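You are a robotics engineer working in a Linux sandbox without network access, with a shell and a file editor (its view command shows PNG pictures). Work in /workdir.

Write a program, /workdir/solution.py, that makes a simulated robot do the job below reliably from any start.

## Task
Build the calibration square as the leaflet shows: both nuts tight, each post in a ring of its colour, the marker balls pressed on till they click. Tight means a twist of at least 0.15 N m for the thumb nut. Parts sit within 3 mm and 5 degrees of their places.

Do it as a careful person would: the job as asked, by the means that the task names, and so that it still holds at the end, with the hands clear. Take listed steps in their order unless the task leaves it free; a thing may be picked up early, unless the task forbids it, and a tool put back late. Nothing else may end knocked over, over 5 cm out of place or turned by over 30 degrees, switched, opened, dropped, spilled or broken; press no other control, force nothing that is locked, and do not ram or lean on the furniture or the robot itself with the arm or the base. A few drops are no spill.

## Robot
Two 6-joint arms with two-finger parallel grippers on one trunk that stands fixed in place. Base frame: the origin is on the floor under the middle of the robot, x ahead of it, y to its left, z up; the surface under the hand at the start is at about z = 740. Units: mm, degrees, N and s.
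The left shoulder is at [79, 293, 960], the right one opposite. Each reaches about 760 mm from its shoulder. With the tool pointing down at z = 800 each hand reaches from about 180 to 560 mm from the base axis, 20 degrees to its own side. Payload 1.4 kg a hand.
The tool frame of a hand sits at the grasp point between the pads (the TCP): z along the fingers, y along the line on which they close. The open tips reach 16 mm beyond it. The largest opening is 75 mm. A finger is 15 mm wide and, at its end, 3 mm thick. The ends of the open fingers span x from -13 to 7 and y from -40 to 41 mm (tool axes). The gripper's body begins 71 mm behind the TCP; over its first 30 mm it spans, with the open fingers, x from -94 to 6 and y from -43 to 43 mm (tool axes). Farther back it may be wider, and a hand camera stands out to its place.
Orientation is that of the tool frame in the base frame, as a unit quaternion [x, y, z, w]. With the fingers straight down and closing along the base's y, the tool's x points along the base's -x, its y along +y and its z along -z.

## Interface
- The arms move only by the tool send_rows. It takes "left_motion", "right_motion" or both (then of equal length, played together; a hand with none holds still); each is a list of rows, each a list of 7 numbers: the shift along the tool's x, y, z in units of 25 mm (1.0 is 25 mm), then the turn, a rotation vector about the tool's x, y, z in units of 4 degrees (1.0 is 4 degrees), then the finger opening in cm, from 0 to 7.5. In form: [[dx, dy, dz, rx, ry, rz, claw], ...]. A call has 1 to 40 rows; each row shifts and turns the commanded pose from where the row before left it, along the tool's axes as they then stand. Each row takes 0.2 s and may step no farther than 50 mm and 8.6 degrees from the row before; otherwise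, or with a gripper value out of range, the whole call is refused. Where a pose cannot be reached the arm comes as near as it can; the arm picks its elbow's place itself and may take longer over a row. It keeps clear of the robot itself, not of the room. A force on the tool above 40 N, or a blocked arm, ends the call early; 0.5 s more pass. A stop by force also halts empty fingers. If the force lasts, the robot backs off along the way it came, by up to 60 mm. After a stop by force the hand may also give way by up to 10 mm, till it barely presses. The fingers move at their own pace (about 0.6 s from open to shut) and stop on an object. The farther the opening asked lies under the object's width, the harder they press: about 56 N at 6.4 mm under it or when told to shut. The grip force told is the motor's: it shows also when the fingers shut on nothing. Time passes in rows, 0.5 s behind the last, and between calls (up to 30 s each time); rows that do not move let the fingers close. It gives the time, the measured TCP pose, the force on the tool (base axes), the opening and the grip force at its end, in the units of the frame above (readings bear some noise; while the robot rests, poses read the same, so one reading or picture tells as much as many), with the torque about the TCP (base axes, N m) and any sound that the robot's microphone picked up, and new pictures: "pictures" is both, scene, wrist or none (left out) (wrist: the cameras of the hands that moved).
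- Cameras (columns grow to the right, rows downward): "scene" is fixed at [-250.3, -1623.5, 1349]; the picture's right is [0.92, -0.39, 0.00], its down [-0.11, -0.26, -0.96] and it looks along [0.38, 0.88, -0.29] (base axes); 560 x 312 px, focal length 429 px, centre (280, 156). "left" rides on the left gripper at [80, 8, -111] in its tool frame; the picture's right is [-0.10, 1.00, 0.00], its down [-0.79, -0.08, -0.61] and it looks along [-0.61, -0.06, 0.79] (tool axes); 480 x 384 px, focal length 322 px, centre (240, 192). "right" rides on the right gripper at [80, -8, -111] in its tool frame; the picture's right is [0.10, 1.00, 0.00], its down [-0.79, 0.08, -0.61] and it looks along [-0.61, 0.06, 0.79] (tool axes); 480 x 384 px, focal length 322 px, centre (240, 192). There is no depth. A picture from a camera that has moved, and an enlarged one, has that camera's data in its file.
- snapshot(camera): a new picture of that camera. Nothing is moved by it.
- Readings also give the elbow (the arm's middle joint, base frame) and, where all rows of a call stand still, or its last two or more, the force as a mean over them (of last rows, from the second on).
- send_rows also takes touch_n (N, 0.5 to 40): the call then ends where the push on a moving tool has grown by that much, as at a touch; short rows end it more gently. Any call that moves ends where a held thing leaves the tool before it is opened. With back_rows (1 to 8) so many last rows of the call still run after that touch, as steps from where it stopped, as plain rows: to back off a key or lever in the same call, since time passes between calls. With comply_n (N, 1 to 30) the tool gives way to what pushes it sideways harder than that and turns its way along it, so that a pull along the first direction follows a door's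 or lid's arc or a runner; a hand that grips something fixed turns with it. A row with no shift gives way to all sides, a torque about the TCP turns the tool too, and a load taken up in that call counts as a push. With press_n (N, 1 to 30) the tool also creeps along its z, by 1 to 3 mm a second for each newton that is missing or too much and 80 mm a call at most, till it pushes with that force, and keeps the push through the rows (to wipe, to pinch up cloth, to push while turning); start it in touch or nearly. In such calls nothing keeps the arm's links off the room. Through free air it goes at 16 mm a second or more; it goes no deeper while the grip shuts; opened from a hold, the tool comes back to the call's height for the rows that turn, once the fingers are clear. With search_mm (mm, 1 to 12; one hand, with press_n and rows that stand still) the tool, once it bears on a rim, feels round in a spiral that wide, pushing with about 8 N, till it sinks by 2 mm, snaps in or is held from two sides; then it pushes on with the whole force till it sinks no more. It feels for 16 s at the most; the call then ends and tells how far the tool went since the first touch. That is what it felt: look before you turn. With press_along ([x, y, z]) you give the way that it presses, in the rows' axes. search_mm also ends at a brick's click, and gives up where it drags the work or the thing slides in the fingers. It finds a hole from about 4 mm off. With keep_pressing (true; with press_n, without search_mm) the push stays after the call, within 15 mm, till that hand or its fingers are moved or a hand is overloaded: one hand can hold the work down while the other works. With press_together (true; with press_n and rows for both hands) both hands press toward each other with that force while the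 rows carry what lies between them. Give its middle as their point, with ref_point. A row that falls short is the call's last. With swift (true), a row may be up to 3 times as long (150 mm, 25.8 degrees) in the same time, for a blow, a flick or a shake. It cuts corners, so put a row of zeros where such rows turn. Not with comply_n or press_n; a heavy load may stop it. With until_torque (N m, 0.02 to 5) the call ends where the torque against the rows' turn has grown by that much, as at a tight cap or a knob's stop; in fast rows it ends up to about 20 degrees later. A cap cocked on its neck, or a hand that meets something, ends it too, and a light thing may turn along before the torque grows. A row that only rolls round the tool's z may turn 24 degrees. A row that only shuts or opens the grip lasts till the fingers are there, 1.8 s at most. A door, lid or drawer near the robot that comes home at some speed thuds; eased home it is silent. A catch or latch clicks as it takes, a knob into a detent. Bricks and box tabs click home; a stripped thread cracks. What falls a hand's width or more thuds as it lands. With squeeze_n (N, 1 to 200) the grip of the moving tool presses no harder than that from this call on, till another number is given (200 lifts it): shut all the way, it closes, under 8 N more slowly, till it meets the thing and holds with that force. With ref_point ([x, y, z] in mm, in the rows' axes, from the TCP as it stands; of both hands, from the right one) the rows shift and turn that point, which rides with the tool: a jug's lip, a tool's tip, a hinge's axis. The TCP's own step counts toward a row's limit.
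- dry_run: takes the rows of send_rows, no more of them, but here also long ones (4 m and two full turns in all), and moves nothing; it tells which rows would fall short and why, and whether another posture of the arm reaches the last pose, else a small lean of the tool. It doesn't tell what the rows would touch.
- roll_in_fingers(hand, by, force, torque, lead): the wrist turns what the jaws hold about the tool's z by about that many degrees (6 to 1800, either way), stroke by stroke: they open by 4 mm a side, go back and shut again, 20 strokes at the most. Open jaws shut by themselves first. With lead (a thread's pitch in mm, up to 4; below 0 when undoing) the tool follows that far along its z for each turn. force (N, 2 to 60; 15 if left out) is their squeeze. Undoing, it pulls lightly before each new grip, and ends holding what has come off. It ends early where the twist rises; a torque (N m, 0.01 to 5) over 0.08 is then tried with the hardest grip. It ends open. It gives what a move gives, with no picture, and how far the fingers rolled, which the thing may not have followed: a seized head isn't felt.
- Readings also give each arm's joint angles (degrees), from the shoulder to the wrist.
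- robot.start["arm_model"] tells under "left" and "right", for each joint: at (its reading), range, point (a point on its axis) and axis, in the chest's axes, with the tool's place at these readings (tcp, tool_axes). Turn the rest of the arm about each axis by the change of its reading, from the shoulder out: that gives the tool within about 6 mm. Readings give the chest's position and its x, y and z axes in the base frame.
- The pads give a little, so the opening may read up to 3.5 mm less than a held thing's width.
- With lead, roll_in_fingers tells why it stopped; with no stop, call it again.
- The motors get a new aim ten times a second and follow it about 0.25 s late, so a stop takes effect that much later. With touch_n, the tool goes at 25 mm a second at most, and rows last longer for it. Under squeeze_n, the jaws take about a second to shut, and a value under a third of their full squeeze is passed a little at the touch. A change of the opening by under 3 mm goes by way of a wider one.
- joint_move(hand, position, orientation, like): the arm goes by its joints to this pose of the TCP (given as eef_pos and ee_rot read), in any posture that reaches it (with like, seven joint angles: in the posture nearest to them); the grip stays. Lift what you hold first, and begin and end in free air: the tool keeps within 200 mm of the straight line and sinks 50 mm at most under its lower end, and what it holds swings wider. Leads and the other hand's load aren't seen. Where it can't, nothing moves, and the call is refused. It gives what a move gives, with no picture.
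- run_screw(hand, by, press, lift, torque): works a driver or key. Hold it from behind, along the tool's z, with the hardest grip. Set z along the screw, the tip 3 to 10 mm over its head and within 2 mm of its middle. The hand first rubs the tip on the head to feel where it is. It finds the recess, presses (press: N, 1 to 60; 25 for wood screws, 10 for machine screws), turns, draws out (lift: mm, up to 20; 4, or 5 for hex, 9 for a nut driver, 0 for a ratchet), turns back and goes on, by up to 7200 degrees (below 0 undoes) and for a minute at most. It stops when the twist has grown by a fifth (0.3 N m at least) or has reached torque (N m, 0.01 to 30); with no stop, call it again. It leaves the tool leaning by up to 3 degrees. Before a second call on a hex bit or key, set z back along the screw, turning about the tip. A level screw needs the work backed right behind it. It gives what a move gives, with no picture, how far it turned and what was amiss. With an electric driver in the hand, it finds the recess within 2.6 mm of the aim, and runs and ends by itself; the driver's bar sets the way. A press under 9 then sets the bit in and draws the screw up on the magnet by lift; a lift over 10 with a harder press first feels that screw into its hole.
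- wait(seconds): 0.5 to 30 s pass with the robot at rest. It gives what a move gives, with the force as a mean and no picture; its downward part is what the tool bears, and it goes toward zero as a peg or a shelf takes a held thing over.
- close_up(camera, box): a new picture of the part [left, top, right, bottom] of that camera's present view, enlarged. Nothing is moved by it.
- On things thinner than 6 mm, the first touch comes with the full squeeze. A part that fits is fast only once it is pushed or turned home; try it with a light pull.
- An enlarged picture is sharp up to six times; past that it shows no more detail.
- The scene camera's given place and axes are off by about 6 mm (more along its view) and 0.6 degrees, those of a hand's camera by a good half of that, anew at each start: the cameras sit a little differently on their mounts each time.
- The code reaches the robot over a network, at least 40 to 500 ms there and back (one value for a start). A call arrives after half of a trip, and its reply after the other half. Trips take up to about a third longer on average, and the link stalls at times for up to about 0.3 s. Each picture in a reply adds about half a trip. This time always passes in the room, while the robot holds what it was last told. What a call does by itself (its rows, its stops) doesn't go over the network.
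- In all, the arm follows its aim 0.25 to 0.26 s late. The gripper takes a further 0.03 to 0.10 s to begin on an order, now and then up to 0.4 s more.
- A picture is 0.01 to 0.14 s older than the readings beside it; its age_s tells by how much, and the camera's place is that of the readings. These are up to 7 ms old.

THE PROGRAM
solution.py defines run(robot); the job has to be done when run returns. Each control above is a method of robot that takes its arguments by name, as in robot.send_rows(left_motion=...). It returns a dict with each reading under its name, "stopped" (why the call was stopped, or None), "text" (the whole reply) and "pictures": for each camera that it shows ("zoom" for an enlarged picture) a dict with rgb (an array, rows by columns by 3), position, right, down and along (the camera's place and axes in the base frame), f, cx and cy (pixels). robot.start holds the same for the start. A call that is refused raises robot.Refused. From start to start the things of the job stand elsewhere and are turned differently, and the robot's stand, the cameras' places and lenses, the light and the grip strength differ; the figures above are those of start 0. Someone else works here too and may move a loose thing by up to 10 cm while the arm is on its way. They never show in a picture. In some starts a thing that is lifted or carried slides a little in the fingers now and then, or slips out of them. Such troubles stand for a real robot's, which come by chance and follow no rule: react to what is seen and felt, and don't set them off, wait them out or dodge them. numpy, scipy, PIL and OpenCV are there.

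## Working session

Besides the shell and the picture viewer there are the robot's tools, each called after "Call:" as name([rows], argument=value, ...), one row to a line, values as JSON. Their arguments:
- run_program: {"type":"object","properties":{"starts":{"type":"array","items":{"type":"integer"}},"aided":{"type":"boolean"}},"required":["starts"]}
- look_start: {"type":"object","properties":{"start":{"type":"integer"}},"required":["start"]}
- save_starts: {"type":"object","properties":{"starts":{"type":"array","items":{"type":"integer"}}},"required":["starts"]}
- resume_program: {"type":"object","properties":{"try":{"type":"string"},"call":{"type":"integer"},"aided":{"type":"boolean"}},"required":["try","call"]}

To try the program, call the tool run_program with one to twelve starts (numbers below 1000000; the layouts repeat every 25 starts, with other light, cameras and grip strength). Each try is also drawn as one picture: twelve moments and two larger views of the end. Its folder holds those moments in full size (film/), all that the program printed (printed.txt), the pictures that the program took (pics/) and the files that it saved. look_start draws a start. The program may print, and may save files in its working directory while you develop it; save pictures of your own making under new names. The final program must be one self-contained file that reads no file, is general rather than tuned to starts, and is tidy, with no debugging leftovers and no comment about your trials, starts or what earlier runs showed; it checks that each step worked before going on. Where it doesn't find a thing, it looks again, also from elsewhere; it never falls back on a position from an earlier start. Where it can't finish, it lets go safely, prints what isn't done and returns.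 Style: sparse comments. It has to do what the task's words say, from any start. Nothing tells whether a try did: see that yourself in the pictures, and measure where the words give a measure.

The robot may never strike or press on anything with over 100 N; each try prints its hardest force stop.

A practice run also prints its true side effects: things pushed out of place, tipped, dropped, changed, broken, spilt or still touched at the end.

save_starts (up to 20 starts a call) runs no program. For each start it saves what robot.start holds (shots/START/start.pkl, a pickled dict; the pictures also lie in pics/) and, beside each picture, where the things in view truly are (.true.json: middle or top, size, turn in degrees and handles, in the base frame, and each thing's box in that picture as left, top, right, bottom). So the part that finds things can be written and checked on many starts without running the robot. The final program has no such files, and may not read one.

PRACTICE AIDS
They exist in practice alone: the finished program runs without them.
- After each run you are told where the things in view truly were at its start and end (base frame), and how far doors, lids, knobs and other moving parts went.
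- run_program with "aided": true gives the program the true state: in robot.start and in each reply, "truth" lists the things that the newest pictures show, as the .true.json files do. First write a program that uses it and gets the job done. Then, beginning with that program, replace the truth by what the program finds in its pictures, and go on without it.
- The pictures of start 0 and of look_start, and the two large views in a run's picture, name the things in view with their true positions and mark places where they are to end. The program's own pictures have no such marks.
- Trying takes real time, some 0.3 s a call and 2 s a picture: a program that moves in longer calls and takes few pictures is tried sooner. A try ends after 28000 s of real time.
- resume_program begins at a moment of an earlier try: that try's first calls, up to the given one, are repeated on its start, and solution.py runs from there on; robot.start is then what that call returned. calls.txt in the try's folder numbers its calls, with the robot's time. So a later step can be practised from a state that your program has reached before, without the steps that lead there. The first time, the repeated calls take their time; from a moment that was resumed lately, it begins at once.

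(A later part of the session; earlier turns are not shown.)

```bash
cd /workdir && cat src/a_geometry.py src/b_shapes.py src/c_vision.py
```

```text
"""Builds the calibration square: corner piece, arms, thumb nuts, levels, posts and marker balls."""
import functools
import itertools
import math

import cv2
import numpy as np
from scipy import ndimage
from scipy.spatial import ConvexHull
from scipy.spatial.transform import Rotation

TABLE = 740.0
ORIGIN = np.zeros(3)
UP = np.array([0.0, 0.0, 1.0])
DOWN = np.diag([-1.0, 1.0, -1.0])


class Trouble(Exception):
    """A step did not work."""


class Lost(Trouble):
    """A thing is not where it was."""


class Stopped(Trouble):
    """The robot ended a move early."""


# ---------------------------------------------------------------- geometry

def rx(degrees):
    c, s = math.cos(math.radians(degrees)), math.sin(math.radians(degrees))
    return np.array([[1, 0, 0], [0, c, -s], [0, s, c]])


def ry(degrees):
    c, s = math.cos(math.radians(degrees)), math.sin(math.radians(degrees))
    return np.array([[c, 0, s], [0, 1, 0], [-s, 0, c]])


def rz(degrees):
    c, s = math.cos(math.radians(degrees)), math.sin(math.radians(degrees))
    return np.array([[c, -s, 0], [s, c, 0], [0, 0, 1]])


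def rotation(vector):
    return cv2.Rodrigues(np.radians(np.asarray(vector, float)))[0]


def turn_of(R):
    return np.degrees(cv2.Rodrigues(np.ascontiguousarray(R))[0].ravel())


def norm(v):
    v = np.asarray(v, float)
    return np.sqrt(np.einsum("...i,...i", v, v))


def cross(a, b):
    return a[..., [1, 2, 0]] * b[..., [2, 0, 1]] - a[..., [2, 0, 1]] * b[..., [1, 2, 0]]


def unit(v):
    v = np.asarray(v, float)
    return v / np.maximum(norm(v), 1e-9)[..., None]


def wrap(angle, period=360):
    return (angle + period / 2) % period - period / 2


def angle_between(a, b):
    return np.degrees(np.arccos(np.clip(unit(a) @ unit(b), -1, 1)))


def heading(v):
    return np.degrees(np.arctan2(v[1], v[0]))


def swing(a, b):
    """The smallest rotation that takes direction a to direction b."""
    return rotation(unit(cross(a, b) + 1e-12) * angle_between(a, b))


class Pose:
    def __init__(self, p=(0, 0, 0), R=None):
        self.p = np.array(p, float)
        self.R = np.eye(3) if R is None else R

    @staticmethod
    def flat(x, y, yaw=0.0, z=TABLE):
        return Pose((x, y, z), rz(yaw))

    def __mul__(self, other):
        return Pose(self.p + self.R @ other.p, self.R @ other.R)

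    def __call__(self, points):
        return np.asarray(points, float) @ self.R.T + self.p

    def local(self, points):
        return (np.asarray(points, float) - self.p) @ self.R

    @property
    def inverse(self):
        return Pose(-self.p @ self.R, self.R.T)

    @property
    def yaw(self):
        return heading(self.R[:, 0])

    @property
    def lean(self):
        return angle_between(self.R[:, 2], UP)

    def shifted(self, by):
        return Pose(self.p + by, self.R)

    def raised(self, by):
        return self.shifted(by * UP)

    def turned(self, R, about):
        return Pose(about + R @ (self.p - about), R @ self.R)

    def nudged(self, step):
        return Pose(self.p + step[:3], rotation(step[3:]) @ self.R)

    def minus(self, other):
        return np.r_[self.p - other.p, turn_of(self.R @ other.R.T)]


# ---------------------------------------------------------------- shapes

def ring_points(count, phase=0.0):
    a = np.radians(phase) + np.arange(count) * 2 * np.pi / count
    return np.c_[np.cos(a), np.sin(a), np.zeros(count)]


def line_points(a, b, spacing=2.0):
    count = int(np.clip(round(norm(b - a) / spacing), 3, 40))
    return a + ((np.arange(count) + 0.5) / count)[:, None] * (b - a)


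class Solid:
    """A convex body. outline(eye) gives points, tangents and outward directions of its contour."""

    def __init__(self, corners, colour):
        self.corners, self.colour = np.asarray(corners, float), colour
        self.planes = np.unique(ConvexHull(self.corners).equations.round(5), axis=0)

    def entry(self, eye, rays, grow=0.0):
        """How far along each ray the body begins (inf: missed)."""
        slope = rays @ self.planes[:, :3].T
        slope[np.abs(slope) < 1e-9] = 1e-9
        t = (grow - self.planes[:, :3] @ eye - self.planes[:, 3]) / slope
        first, last = np.where(slope < 0, t, -np.inf).max(1), np.where(slope > 0, t, np.inf).min(1)
        return np.where((first < last) & (last > 0), first, np.inf)

    def distance(self, points):
        return (points @ self.planes[:, :3].T + self.planes[:, 3]).max(-1)


class Prism(Solid):
    def __init__(self, polygon, z0, z1, colour, bevel=0.0):
        polygon = np.asarray(polygon, float)[:, :2]
        super().__init__([(x, y, z) for x, y in polygon for z in (z0, z1)], colour)
        side = unit(np.roll(polygon, -1, 0) - polygon) @ [[0, -1, 0], [1, 0, 0]]
        before = np.roll(side, 1, 0)
        core = np.c_[polygon, np.zeros(len(polygon))]
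        core -= bevel * (side + before) / (1 + (side * before).sum(1))[:, None]
        low, high = core + (z0 + bevel) * UP, core + (z1 - bevel) * UP
        rows = []
        for i in range(len(core)):
            j = (i + 1) % len(core)
            for a, b, m, n in ((low[i], low[j], side[i], -UP), (high[i], high[j], side[i], UP),
                               (low[i], high[i], side[i], before[i])):
                rows += [(p, unit(b - a), m, n) for p in line_points(a, b)]
        self.edges, self.bevel = np.array(rows).transpose(1, 0, 2), bevel

    def outline(self, eye):
        return contour(eye, *self.edges, self.bevel)


def contour(eye, points, tangents, face, other, bevel):
    ray = eye - points
    keep = (ray * face).sum(1) * (ray * other).sum(1) < 0
    out = unit(cross(tangents, ray))
    out *= np.sign((out * (face + other)).sum(1))[:, None]
    return points + bevel * out, tangents, out, keep


def box(x0, x1, half, z0, z1, colour, bevel=0.0, yaw=0):
    corners = np.array([(x0, -half, 0), (x1, -half, 0), (x1, half, 0), (x0, half, 0)])
    return Prism(corners @ rz(yaw).T, z0, z1, colour, bevel)


class Cylinder(Solid):
    def __init__(self, radius, z0, z1, colour, at=(0, 0), bevel=0.0, sides_only=False):
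        self.at, self.radius, self.span, self.bevel = np.array([*at, 0.0]), radius, (z0, z1), bevel
        self.sides_only = sides_only
        super().__init__([self.at + p * radius + z * UP for p in ring_points(16) for z in (z0, z1)], colour)

    def outline(self, eye):
        radial = ring_points(40)
        parts = []
        for z, face in ((self.span[0] + self.bevel, -UP), (self.span[1] - self.bevel, UP)):
            rim = self.at + radial * (self.radius - self.bevel) + z * UP
            parts.append(contour(eye, rim, cross(UP, radial), radial, np.tile(face, (40, 1)), self.bevel))
            parts[-1][3][:] &= not self.sides_only
        flat = (eye - self.at) * [1, 1, 0]
        spread = np.degrees(np.arccos(min(self.radius / norm(flat), 1)))
        for sign in (-1, 1):
            out = rz(sign * spread) @ unit(flat)
            foot = self.at + out * self.radius
            points = line_points(foot + self.span[0] * UP, foot + self.span[1] * UP, 1.2)
            count = len(points)
            parts.append((points, np.tile(UP, (count, 1)), np.tile(out, (count, 1)), np.ones(count, bool)))
        return [np.concatenate(column) for column in zip(*parts)]


class Sphere(Solid):
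    def __init__(self, radius, z, colour):
        self.centre, self.radius = z * UP, radius
        shell = [p * np.cos(a) + np.sin(a) * UP for a in np.radians(range(-75, 76, 30)) for p in ring_points(12)]
        super().__init__(self.centre + radius * np.array(shell + [UP, -UP]), colour)

    def outline(self, eye):
        ray = eye - self.centre
        radial = ring_points(64) @ swing(UP, ray).T
        k = self.radius / norm(ray)
        out = radial * np.sqrt(1 - k * k) + k * unit(ray)
        return self.centre + self.radius * out, cross(unit(ray), radial), out, np.ones(64, bool)


class Mark:
    """A painted or drilled figure on an upward face."""

    def __init__(self, points, tangents, colour, around):
        self.points, self.tangents, self.colour, self.around = points, tangents, colour, around

    def outline(self, eye):
        return self.points, self.tangents, cross(self.tangents, UP), eye[2] > self.points[:, 2] + 10


def oval(centre, radius, colour, around, minor=None):
    radial, size = ring_points(36 if radius > 5 else 20), np.array([radius, minor or radius, 0])
    return Mark(centre + radial * size, unit(cross(UP, radial) * size), colour, around)


def strip(x0, x1, y0, y1, z, colour, around):
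    corners = np.array([(x0, y0, z), (x1, y0, z), (x1, y1, z), (x0, y1, z)], float)
    sides = [(line_points(a, b, 1.5), unit(b - a)) for a, b in zip(corners, np.roll(corners, -1, 0))]
    return Mark(np.vstack([p for p, _ in sides]), np.vstack([np.tile(t, (len(p), 1)) for p, t in sides]),
                colour, around)


class Shape:
    def __init__(self, solids, marks=(), spin=360):
        self.solids, self.marks, self.spin = solids, list(marks), spin
        self.corners = np.vstack([s.corners for s in solids])
        self.middle = (self.corners.min(0) + self.corners.max(0)) / 2

    def entry(self, eye, rays, grow=0.0):
        return np.min([s.entry(eye, rays, grow) for s in self.solids], 0)

    def edges(self, eye):
        """Rows of point, tangent, outward direction, colour inside, colour outside and visibility."""
        rows = []
        for item in [item for item in self.solids + self.marks if item.colour]:
            points, tangents, out, keep = item.outline(eye)
            if isinstance(item, Solid):
                for other in self.solids:
                    if other is not item and other.colour == item.colour:
                        keep = keep & np.isinf(other.entry(eye, points + 0.8 * out - eye, 0.3))
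            around = getattr(item, "around", "any")
            rows.append((points, tangents, out, np.full(len(keep), COLOURS.index(item.colour)),
                         np.full(len(keep), COLOURS.index(around)), keep))
        points, tangents, out, inside, outside, keep = [np.concatenate(column) for column in zip(*rows)]
        keep &= self.entry(eye, points - eye, -0.15) > 1 - 1.0 / norm(points - eye)
        return points, tangents, out, inside, outside, keep


# ---------------------------------------------------------------- pictures

COLOURS = ["any", "red", "blue", "gold", "gilt", "green", "pale", "dark", "steel", "hole"]


def ramp(x, low, high):
    return np.clip((x - low) / (high - low), 0, 1)


def tint(rgb):
    return np.log((rgb[..., 2] + 0.03) / (rgb[..., 0] + 0.03))


def likeness(rgb, colour):
    """How well colours, given relative to the table's, match a class (0 to 1)."""
    r, g, b = (rgb[..., i] + 0.03 for i in range(3))
    warm, cool = np.log(r / g), np.log(b / g)
    if colour == "red":
        return ramp(warm, 0.35, 0.65) * ramp(cool, -0.55, -0.35)
    if colour == "blue":
        return ramp(cool, 0.3, 0.55) * ramp(-warm, 0.05, 0.2)
    if colour in ("gold", "gilt"):
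        sheen = 0.17 if colour == "gilt" else 0.0
        return ramp(sheen - cool, 0.42, 0.62) * ramp(warm, -0.02, 0.06) * ramp(-warm, -0.7, -0.55)
    if colour == "green":
        return ramp(-cool, 0.25, 0.5) * ramp(-warm, 0.05, 0.18)
    grey = ramp(-np.abs(warm), -0.3, -0.18) * ramp(-np.abs(cool - 0.08), -0.4, -0.25)
    if colour == "pale":
        return grey * ramp(g, 0.45, 0.62)
    if colour == "dark":
        return ramp(-rgb.max(-1), -0.62, -0.48) * ramp(-np.abs(warm), -0.55, -0.35) * ramp(-cool, -0.55, -0.4)
    if colour == "hole":
        return ramp(-rgb.max(-1), -0.5, -0.3)
    if colour == "steel":
        return grey * ramp(cool - warm, 0.05, 0.14) * ramp(g, 0.15, 0.25)
    return np.ones_like(g)


def table_colour(rgb):
    pixels = rgb.reshape(-1, 3)[::7].astype(float) + 1
    warm, cool = np.log(pixels[:, 0] / pixels[:, 1]), np.log(pixels[:, 2] / pixels[:, 1])
    pixels = pixels[(np.abs(warm) < 0.25) & (cool < 0.05) & (cool > -0.35) & (pixels[:, 1] > 70)]
    return np.median(pixels, 0)


class View:
    """A picture, its camera's pose, and the bodies (shape, pose) that may hide things in it."""

    def __init__(self, picture, camera, white, screens=()):
        self.image = picture["rgb"].astype(np.float32) / np.float32(white)
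        self.f, self.centre = picture["f"], np.array([picture["cx"], picture["cy"]]) - 0.5
        self.size = np.array(self.image.shape[1::-1])
        self.camera, self.screens = camera, list(screens)

    def project(self, points):
        d = self.camera.local(points)
        return d[..., :2] / np.maximum(d[..., 2:], 1) * self.f + self.centre

    def rays(self, pixels):
        d = (np.asarray(pixels, float) - self.centre) / self.f
        return np.concatenate([d, np.ones(d.shape[:-1] + (1,))], -1) @ self.camera.R.T

    def on_plane(self, pixels, z):
        rays = self.rays(pixels)
        return self.camera.p + rays * ((z - self.camera.p[2]) / np.minimum(rays[..., 2], -1e-3))[..., None]

    def inside(self, pixels, margin=2):
        return ((pixels > margin) & (pixels < self.size - 1 - margin)).all(-1)

    def sees(self, points, others=(), grow=1.0):
        seen = self.inside(self.project(points))
        for shape, pose in [*self.screens, *others]:
            eye = pose.local(self.camera.p)
            seen &= shape.entry(eye, pose.local(points) - eye, grow) > 1
        return seen

    def sample(self, pixels):
        grid = pixels.reshape(len(pixels), -1, 2).astype(np.float32)
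        values = cv2.remap(self.image, grid, None, cv2.INTER_LINEAR, borderMode=cv2.BORDER_REPLICATE)
        return values.reshape(pixels.shape[:-1] + (3,))

    def find_edges(self, shape, pose, reach, others=()):
        """Seeks the shape's edges within reach (mm). Gives their points, pixels, normals and strengths."""
        points, tangents, out, inner, outer, keep = shape.edges(pose.local(self.camera.p))
        index = np.flatnonzero(keep)
        index = index[self.sees(pose(points[index]), others)]
        world = pose(points[index])
        pixels = self.project(world)
        if not len(index):
            return index, points[index], pixels, pixels, np.zeros(0)
        along = unit(self.project(world + 0.1 * tangents[index] @ pose.R.T) - pixels)
        normal = along @ [[0, 1], [-1, 0]]
        outward = self.project(world + 0.1 * out[index] @ pose.R.T) - pixels
        normal *= np.sign((normal * outward).sum(1))[:, None]
        span = max(reach * self.f / np.median(self.camera.local(world)[:, 2]), 2.5)
        step = max(0.75, span / 30)
        half = int(span / step) + 4
        offsets = np.arange(-half, half + 1) * step
        line = pixels[:, None] + offsets[:, None] * normal[:, None]
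        profile = np.mean([self.sample(line + k * along[:, None]) for k in (-1, 0, 1)], 0)
        slope = norm(profile[:, 4:-2] - profile[:, 2:-4])
        before, after = profile[:, :-6], profile[:, 6:]
        score = slope / (slope + 0.12) * self.inside(line[:, 3:-3], 1)
        for a, b in set(zip(inner[index], outer[index])):
            rows = (inner[index] == a) & (outer[index] == b)
            match = np.maximum(likeness(before[rows], COLOURS[a]), likeness(profile[rows, 1:-5], COLOURS[a]))
            if b:
                match *= np.maximum(likeness(after[rows], COLOURS[b]), likeness(profile[rows, 5:-1], COLOURS[b]))
            if COLOURS[a] in ("dark", "hole"):
                match *= after[rows].max(-1) > before[rows].max(-1)
            elif COLOURS[a] not in ("pale", "steel"):
                match *= 1 - 0.9 * likeness(after[rows], COLOURS[a])
            score[rows] *= match
        score[:, 1:-1] *= (slope[:, 1:-1] >= slope[:, :-2]) & (slope[:, 1:-1] > slope[:, 2:])
        best = 1 + np.argmax((score / (1 + (offsets[3:-3] / span) ** 2))[:, 1:-1], 1)
        rows = np.arange(len(best))
        a, b, c = slope[rows, best - 1], slope[rows, best], slope[rows, best + 1]
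        shift = offsets[best + 3] + step * np.clip((a - c) / np.minimum(2 * (a - 2 * b + c), -1e-6), -1, 1)
        return index, points[index], pixels + shift[:, None] * normal, normal, ramp(score[rows, best], 0.1, 0.55)


class Fit:
    """A shape's pose fitted to its edges in some views.

    spread: prior deviations, mm and degrees, of a shift along and a turn about the axes of frame.
    """

    def __init__(self, views, shape, pose, spread, reach=6.0, others=(), frame=np.eye(3), prior=None):
        centre = Pose(shape.middle)
        prior, at = (prior or pose) * centre, pose * centre
        both = np.kron(np.eye(2), frame)
        stiffness = both @ np.diag(1 / np.square(np.array(spread, float))) @ both.T
        self.support, self.count, self.information = 0.0, 0, np.zeros((6, 6))
        for reach in [r for r in (reach, reach * 0.6, reach * 0.35) if r > 1.2] + [1.2, 0.6]:
            found = [(view, *view.find_edges(shape, at * centre.inverse, reach, others)[1:]) for view in views]
            found = [f for f in found if len(f[1])]
            if not found or np.concatenate([f[4] > 0.2 for f in found]).mean() < 0.35:
                self.support, self.count = 0.0, 0
                break
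            for scale in (0.5, 0.3, 0.2, 0.12):
                self.information, pull, good = np.zeros((6, 6)), np.zeros(6), []
                for view, points, pixels, normal, strength in found:
                    world = at(points - shape.middle)
                    depth = np.maximum(view.camera.local(world)[:, 2], 10)
                    seen = view.project(world)
                    miss = ((pixels - seen) * normal).sum(1)
                    slant = -((seen - view.centre) * normal).sum(1) / view.f
                    push = np.c_[normal, slant] @ view.camera.R.T * (view.f / depth)[:, None]
                    J = np.c_[push, np.radians(cross(world - at.p, push))]
                    per_mm = view.f / depth
                    width = np.maximum(scale * reach * per_mm, 0.5)
                    weight = strength / (1 + (miss / width) ** 2) ** (2 if scale < 0.25 else 1)
                    weight /= np.maximum(0.7 * width, np.hypot(0.8, 0.15 * per_mm)) ** 2
                    J_weighted = J * weight[:, None]
                    # Blur makes a thing look a little larger or smaller, so its size counts for less.
                    swell = J_weighted.sum(0) / (weight.sum() + 8)
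                    self.information += J.T @ J_weighted - np.outer(swell, J_weighted.sum(0))
                    pull += J_weighted.T @ miss - swell * (weight @ miss)
                    good.append((strength > 0.2) & (np.abs(miss) < np.maximum(0.4 * per_mm, 1.0)))
                at = at.nudged(np.linalg.solve(self.information + stiffness, pull - stiffness @ at.minus(prior)))
                self.support, self.count = np.concatenate(good).mean(), int(np.concatenate(good).sum())
        self.pose = at * centre.inverse
        self.shown = len(np.concatenate(good)) / sum(shape.edges(self.pose.local(view.camera.p))[5].sum()
                                                     for view in views) if self.count else 0.0
        self.spread = np.sqrt(np.diag(np.linalg.inv(self.information + stiffness)))
```

```bash
cd /workdir && cat src/d_parts.py src/e_kinematics.py src/f_arm.py
```

```text
# ---------------------------------------------------------------- the kit

DECK = 20.0
DOWEL, STUD, STUD_TOP, SPIGOT, PIN = 26.0, 52.0, 32.0, 10.0, 7.0
RINGS = {"long arm": [(95, "red"), (200, "blue"), (250, "red")], "short arm": [(95, "blue"), (195, "gold")]}
POCKET, POCKET_DEPTH = {"long arm": 147.5, "short arm": 145.0}, 10.0
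LENGTH = {"long arm": 270.0, "short arm": 215.0}
POST_TOP = {"red": 32.0, "blue": 50.0, "gold": 72.0}


def ring_marks(x, colour, ground):
    colour = colour.replace("gold", "gilt")
    return [oval((x, 0, DECK), 10.55, colour, ground), oval((x, 0, DECK), 5.0, "hole", colour)]


def corner_shape():
    solids = [box(-16, 16, 16, 0, DECK, None)]
    for yaw in (0, 90):
        solids.append(box(16, 72, 16, 0, 10, None, yaw=yaw))
        solids += [Cylinder(3, 10, top, None, rz(yaw)[:2, 0] * x) for x, top in ((DOWEL, 18), (STUD, STUD_TOP))]
    tops = [strip(-15.8, 15.8, -15.8, 15.8, DECK, "steel", "any"), strip(15, 71.8, -15.8, 15.8, 10, "steel", "any"),
            strip(-15.8, 15.8, 15, 71.8, 10, "steel", "any")]
    return Shape(solids, tops + ring_marks(0, "gold", "steel"))


def arm_shape(kind):
    end, pocket = LENGTH[kind], POCKET[kind]
    marks = [mark for x, colour in RINGS[kind] for mark in ring_marks(x, colour, "dark")]
    marks += [strip(76, end - 4, y - 1.25, y + 1.25, DECK, "pale", "dark") for y in (-12.5, 12.5)]
    marks += [oval((x, 0, DECK), 3.55, "hole", "dark") for x in (DOWEL, STUD)]
    marks.append(strip(pocket - 22.7, pocket + 22.7, -8.7, 8.7, DECK, "hole", "dark"))
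    return Shape([box(17, 73, 16, 10, DECK, "dark", 0.7), box(73, end, 16, 0, DECK, "dark", 0.7)], marks)


def level_shape():
    marks = [strip(x - 0.4, x + 0.4, -6.8, 6.8, 18, "dark", "green") for x in (-8, 8)]
    return Shape([box(-22, 22, 8, 0, 18, "green", 1.3)], marks + [oval((0, 0, 18), 5.85, "pale", "green", 3.45)], 180)


def post_shape(colour):
    top = POST_TOP[colour]
    return Shape([Cylinder(6.5, SPIGOT, top, colour, bevel=0.3), Cylinder(4, 0, SPIGOT, None),
                  Cylinder(2.5, top, top + PIN, None)], spin=0)


SHAPES = {"corner piece": corner_shape(), "level": level_shape(),
          "nut": Shape([Prism(ring_points(12) * 13, 4, 15, "gold", 0.3), Cylinder(7, 0, 4, None)], spin=30),
          "ball": Shape([Sphere(10.5, 17.5, "pale"), Cylinder(7, 0, 10, "dark", bevel=0.3)], spin=0),
          **{kind: arm_shape(kind) for kind in RINGS},
          **{colour + " post": post_shape(colour) for colour in POST_TOP}}

# The ways a part can lie on the bench, upright first.
RESTS = {**{kind: [Pose()] for kind in SHAPES},
         "ball": [Pose(), Pose(10.5 * UP, ry(78)) * Pose(-17.5 * UP)],
         **{colour + " post": [Pose(), Pose(6.5 * UP, ry(90))] for colour in POST_TOP}}


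# ---------------------------------------------------------------- kinematics

UPPER_ARM, FOREARM, WRIST, TOOL = 264.0, np.array([-60.0, 0, 245]), 74.0, np.array([44.0, 0, 166.3])
LOWEST = np.array([-140.0, -85, 5, -85, -85, -115])
HIGHEST = np.array([140.0, 115, 172, 85, 85, 115])
TURNS = np.array([[1, 0, 0], [0, 1, 0], [0, 1, 0], [0, 1, 0], [0, 0, 1], [-1, 0, 0]])


def forward(base, q):
    """The tool's pose, and a direction and a point of each joint's axis."""
    turret = rz(q[0])
    shoulder = base + 20 * turret[:, 0]
    elbow = shoulder + UPPER_ARM * (turret @ ry(q[1]))[:, 2]
    knuckle = elbow + turret @ ry(q[1] + q[2]) @ FOREARM
    link = turret @ ry(q[1] + q[2] + q[3])
    wrist = knuckle + WRIST * link[:, 2]
    R = link @ rx(q[4]) @ rz(q[5])
    axes = np.array([UP, turret[:, 1], turret[:, 1], turret[:, 1], link[:, 0], R[:, 2]])
    return Pose(wrist + R @ TOOL, R), axes, np.array([base, shoulder, elbow, knuckle, wrist, wrist])


def jacobian(base, q, point=None):
    """Shift of a point that rides with the tool (mm) and turn of the tool, per degree of each joint."""
    tool, axes, origins = forward(base, q)
    return np.vstack([np.radians(cross(axes, (tool.p if point is None else point) - origins)).T, axes.T])


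def inverse(base, tool):
    wrist = tool.p - tool.R @ TOOL - base
    yaw = heading(wrist)
    M = rz(-yaw) @ tool.R
    pitch = np.arctan2(M[0, 2], M[2, 2]) % (2 * np.pi)
    x, z = np.hypot(*wrist[:2]) - 20 - WRIST * np.sin(pitch), wrist[2] - WRIST * np.cos(pitch)
    length = np.hypot(FOREARM[0], FOREARM[2])
    cosine = (x * x + z * z - UPPER_ARM ** 2 - length ** 2) / (2 * UPPER_ARM * length)
    if abs(cosine) > 0.985:
        return None
    bend = np.arccos(cosine)
    lift = np.arctan2(x, z) - np.arctan2(length * np.sin(bend), UPPER_ARM + length * np.cos(bend))
    bend += np.arctan2(-FOREARM[0], FOREARM[2])
    return np.r_[yaw, np.degrees([lift, bend, pitch - lift - bend, -np.arcsin(M[1, 2]), np.arctan2(M[1, 0], M[1, 1])])]


def gravity_levers(q):
    """Rough torques of the arm's own weight at its joints, each about 1 at its largest."""
    lift, bend, pitch, lean, roll = np.radians([q[1], q[1] + q[2], q[1] + q[2] + q[3], q[4], q[5]])
    upper, fore = UPPER_ARM * np.sin(lift), FOREARM[0] * np.cos(bend) + FOREARM[2] * np.sin(bend)
    x, y, z = 19 * np.cos(roll), 19 * np.sin(roll), 71.3
    hand = x * np.cos(pitch) + (WRIST + y * np.sin(lean) + z * np.cos(lean)) * np.sin(pitch)
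    sideways = (z * np.sin(lean) - y * np.cos(lean)) * np.cos(pitch)
    spin = -y * np.sin(pitch) - x * np.sin(lean) * np.cos(pitch)
    return np.array([0, (2 * upper + fore + hand) / 700, (fore + hand) / 350, hand / 150, sideways / 75, spin / 20])


# ---------------------------------------------------------------- one arm

def finger_solids(side, width):
    def section(z, back, front, thick, thin):
        return [(x, side * (width / 2 + y), z) for x, y in ((back, 0), (front, 0), (front, thick), (back, thin))]
    kink = section(-8, -26, 6.5, 7, 5)
    return [Solid(section(16, -4.5, 6, 2.7, 2.7) + kink, None),
            Solid(kink + section(-45, -66, 7, 22.5, 12) + section(-72, -94, 7, 25, 20), None)]


@functools.lru_cache(maxsize=None)
def hand_shape(width):
    return Shape(finger_solids(1, width) + finger_solids(-1, width) + [box(-94, 7, 50, -98, -65, None)])


WRIST_SHAPE = Shape([Cylinder(34, -250, -95, None, (-44, 0)), box(-20, 104, 22, -138, -102, None)])


def eased(a, b, count):
    t = np.arange(1, count + 1) / count
    return list(a + (b - a) * (0.4 * t + 0.6 * t * t * (3 - 2 * t))[:, None])


class Arm:
    """Moves in the joints' readings; errors tell how the true arm differs from them."""

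    # joint offsets, sag, shift and tilt of the base, shift and turn of the camera, play of the turret
    USUAL = np.r_[0, 0.3, 0.4, 0, 0, 0, 0, 0.5, 0, 1.15, 0.85, -0.1, 0, 0, 0, 0, -0.9, 0, np.zeros(6), -0.11]
    SPREAD = np.r_[0.3, 0.5, 0.6, 3, 2, 3.5, 0.01, 0.3, 0.3, 0.4, 0.4, 0.15, 12, 6, 4, 0.2, 0.3, 0.01,
                   4, 4, 5, 0.3, 0.3, 0.3, 0.04]
    FRICTION = np.array([0.2, 0.6, 0.38, 0.27, 0.4, 0.3])
    STIFFNESS = np.array([80, 80, 80, 10, 10, 10.0])

    def __init__(self, robot, side):
        self.robot, self.side, self.sign = robot, side, 1 if side == "left" else -1
        self.base = np.array([60.0, 300 * self.sign, 960])
        self.errors = self.USUAL.copy()
        self.held, self.grip, self.load = None, None, 0.0
        self.bias, self.trials = np.zeros(6), 0
        self.read(robot.start)
        self.turret, self.slack = self.q[0], 0.0
        self.aim, self.command, self.opening = self.q, forward(self.base, self.q)[0], self.width
        picture = robot.start["pictures"][side]
        axes = np.array([picture["right"], picture["down"], picture["along"]]).T
        self.mount = self.command.inverse * Pose(picture["position"], Rotation.from_matrix(axes).as_matrix())
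        self.white = table_colour(picture["rgb"])

    def read(self, reply):
        def reading(name):
            return np.array(reply[f"{self.side}_{name}"], float)
        j = reading("joint angles")
        q = np.array([-self.sign * j[0], j[1], j[3], j[4], self.sign * (90 - j[5]), -self.sign * j[6]])
        told = Pose(reading("eef_pos"), Rotation.from_quat(reading("ee_rot")).as_matrix())
        weights = np.repeat([10, 20], 3)
        q += np.linalg.lstsq(np.vstack([jacobian(self.base, q) * weights[:, None], 30 * np.eye(6)]),
                             np.r_[told.minus(forward(self.base, q)[0]) * weights, np.zeros(6)], rcond=None)[0]
        self.q, self.width, self.reply = q, float(reading("width")), reply
        self.force, self.moment = reading("ft_force"), reading("moment")

    def bend(self, q, slack, errors):
        return errors[:6] + errors[6:12] * gravity_levers(q) + np.eye(6)[0] * errors[24] * slack

    def stand(self, errors):
        return Pose(self.base + errors[12:15], rotation(errors[15:18]))

    def tool_at(self, q, slack=0.0, errors=None):
        errors = self.errors if errors is None else errors
        return self.stand(errors) * forward(ORIGIN, q + self.bend(q, slack, errors))[0]

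    def eye(self, errors=None):
        return self.mount.nudged((self.errors if errors is None else errors)[18:24])

    @property
    def tool(self):
        return self.tool_at(self.q, self.slack)

    def joints_for(self, tool, slack=0.0, margin=0.0):
        q = inverse(ORIGIN, self.stand(self.errors).inverse * tool)
        if q is None:
            return None
        q = q - self.bend(q, slack, self.errors)
        return q if np.all((q > LOWEST + margin) & (q < HIGHEST - margin)) else None

    def must_reach(self, tool, slack=0.0):
        q = self.joints_for(tool, slack, -2)
        if q is None:
            raise Trouble("out of reach")
        return q

    def split(self, a, b):
        step = forward(ORIGIN, a)[0].minus(forward(ORIGIN, b)[0])
        if norm(step[:3]) < 48 and norm(step[3:]) < 8.4:
            return [b]
        return self.split(a, (a + b) / 2) + self.split((a + b) / 2, b)

    def follow(self, path, opening=None, picture=False, **options):
        """Sends the joints' aims, one row each."""
        self.opening = self.opening if opening is None else opening
        path = [q for a, b in zip([self.aim, *path], path) for q in self.split(a, b)]
        for first in range(0, len(path), 40):
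            rows, command = [], self.command
            for q in path[first:first + 40]:
                step = command.inverse * forward(self.base, q)[0]
                shift, turn = step.p.round(1), turn_of(step.R).round(2)
                command = command * Pose(shift, rotation(turn))
                moved = np.clip(self.turret, q[0] - 0.35, q[0] + 0.35) - self.turret
                self.turret, self.slack = self.turret + moved, np.clip(self.slack + moved / 0.12, -1, 1)
                rows.append([*(shift / 25).tolist(), *(turn / 4).tolist(), float(np.clip(self.opening / 10, 0, 7.5))])
            shown = "wrist" if picture and first + 40 >= len(path) else "none"
            reply = self.robot.send_rows(**{self.side + "_motion": rows}, pictures=shown, **options)
            self.command, self.aim = command, q
            self.read(reply)
            if reply["stopped"] or any("reach" in key for key in reply):
                self.resume()
                raise Stopped(reply["stopped"] or "out of reach")
        return reply

    def resume(self):
        """Sets the aim to where the arm stands."""
        self.aim, self.command = self.q, forward(self.base, self.q)[0]
        self.read(self.robot.joint_move(hand=self.side, position=self.command.p.tolist(),
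                                        orientation=Rotation.from_matrix(self.command.R).as_quat().tolist(),
                                        like=list(self.reply[self.side + "_joint angles"])))

    def rows_between(self, a, b, speed=150.0):
        step = forward(ORIGIN, a)[0].minus(forward(ORIGIN, b)[0])
        turn = max(np.abs(b - a).max(), norm(step[3:]), 0.75 * np.abs((b - a) @ TURNS).sum())
        sweep = max(norm(step[:3]), 6.5 * abs(b[0] - a[0]))
        return eased(a, b, int(max(sweep / speed * 5, turn / 6)) + 1)

    def through(self, stops, speed=150.0):
        stops = [self.aim, *stops]
        return [q for a, b in zip(stops, stops[1:]) for q in self.rows_between(a, b, speed)]

    def set_opening(self, opening, **options):
        return self.follow([self.aim] * 2, opening, **options)

    def yielding(self, q, downward):
        """How far the joints give way to a downward force on the tool."""
        return -np.degrees(np.degrees(jacobian(self.base, q)[2]) * downward / 1000 / self.STIFFNESS)

    def line(self, start, by, pace=8.0):
        """The joints along a straight shift, in rows of about pace mm."""
        return np.array([self.must_reach(start.shifted(shift), 1)
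                         for shift in [ORIGIN] + eased(ORIGIN, by, int(norm(by) / pace) + 3)])

    def glide(self, stops, opening=None, speed=150.0, picture=False):
        self.bias, self.trials = np.zeros(6), 0
        path = self.through([q - self.yielding(q, self.load) for q in stops], speed)
        return self.follow(path + path[-1:] * picture, opening, picture)

    def approach(self, tool, rise, opening=None, picture=False):
        """Comes down on a pose with each joint moving one known way, and learns from what is left over."""
        line = self.line(tool.raised(rise), -rise * UP)
        travel = line[-1] - line[0]
        way = np.where(np.abs(travel) > 0.3, np.sign(travel), 1)
        aims = line + way * self.FRICTION + self.bias - self.yielding(line[-1], self.load)
        start = aims[0] - way * (2 * self.FRICTION + np.maximum(0.8 - np.abs(travel), 0))
        reply = self.follow(self.through([start]) + [start, aims[0], *aims, aims[-1]], opening, picture)
        self.trials += 1
        self.bias = self.bias + np.clip(line[-1] - self.q, -2, 2) / min(self.trials, 2.5)
        return reply

    def sink(self, depth, force=0.0, picture=False):
        """Goes on down from an approach, ending with a push."""
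        line = self.line(self.tool, -depth * UP, 3.0)
        aims = list(self.aim + line[1:] - line[0])
        aims += eased(aims[-1], aims[-1] + self.yielding(line[-1], force), int(force / 3) + 1)
        return self.follow(aims + aims[-1:], picture=picture)

    def relax(self):
        return self.follow(self.through([self.q]) + [self.q])

    def lift(self, height, picture=False):
        line = self.line(self.tool, height * UP, 10.0)
        travel = line[-1] - line[0]
        aims = line + np.sign(travel) * (np.abs(travel) > 0.3) * self.FRICTION - self.yielding(line[-1], self.load)
        return self.follow(self.through([aims[0]]) + [*aims[1:], aims[-1]], picture=picture)
```

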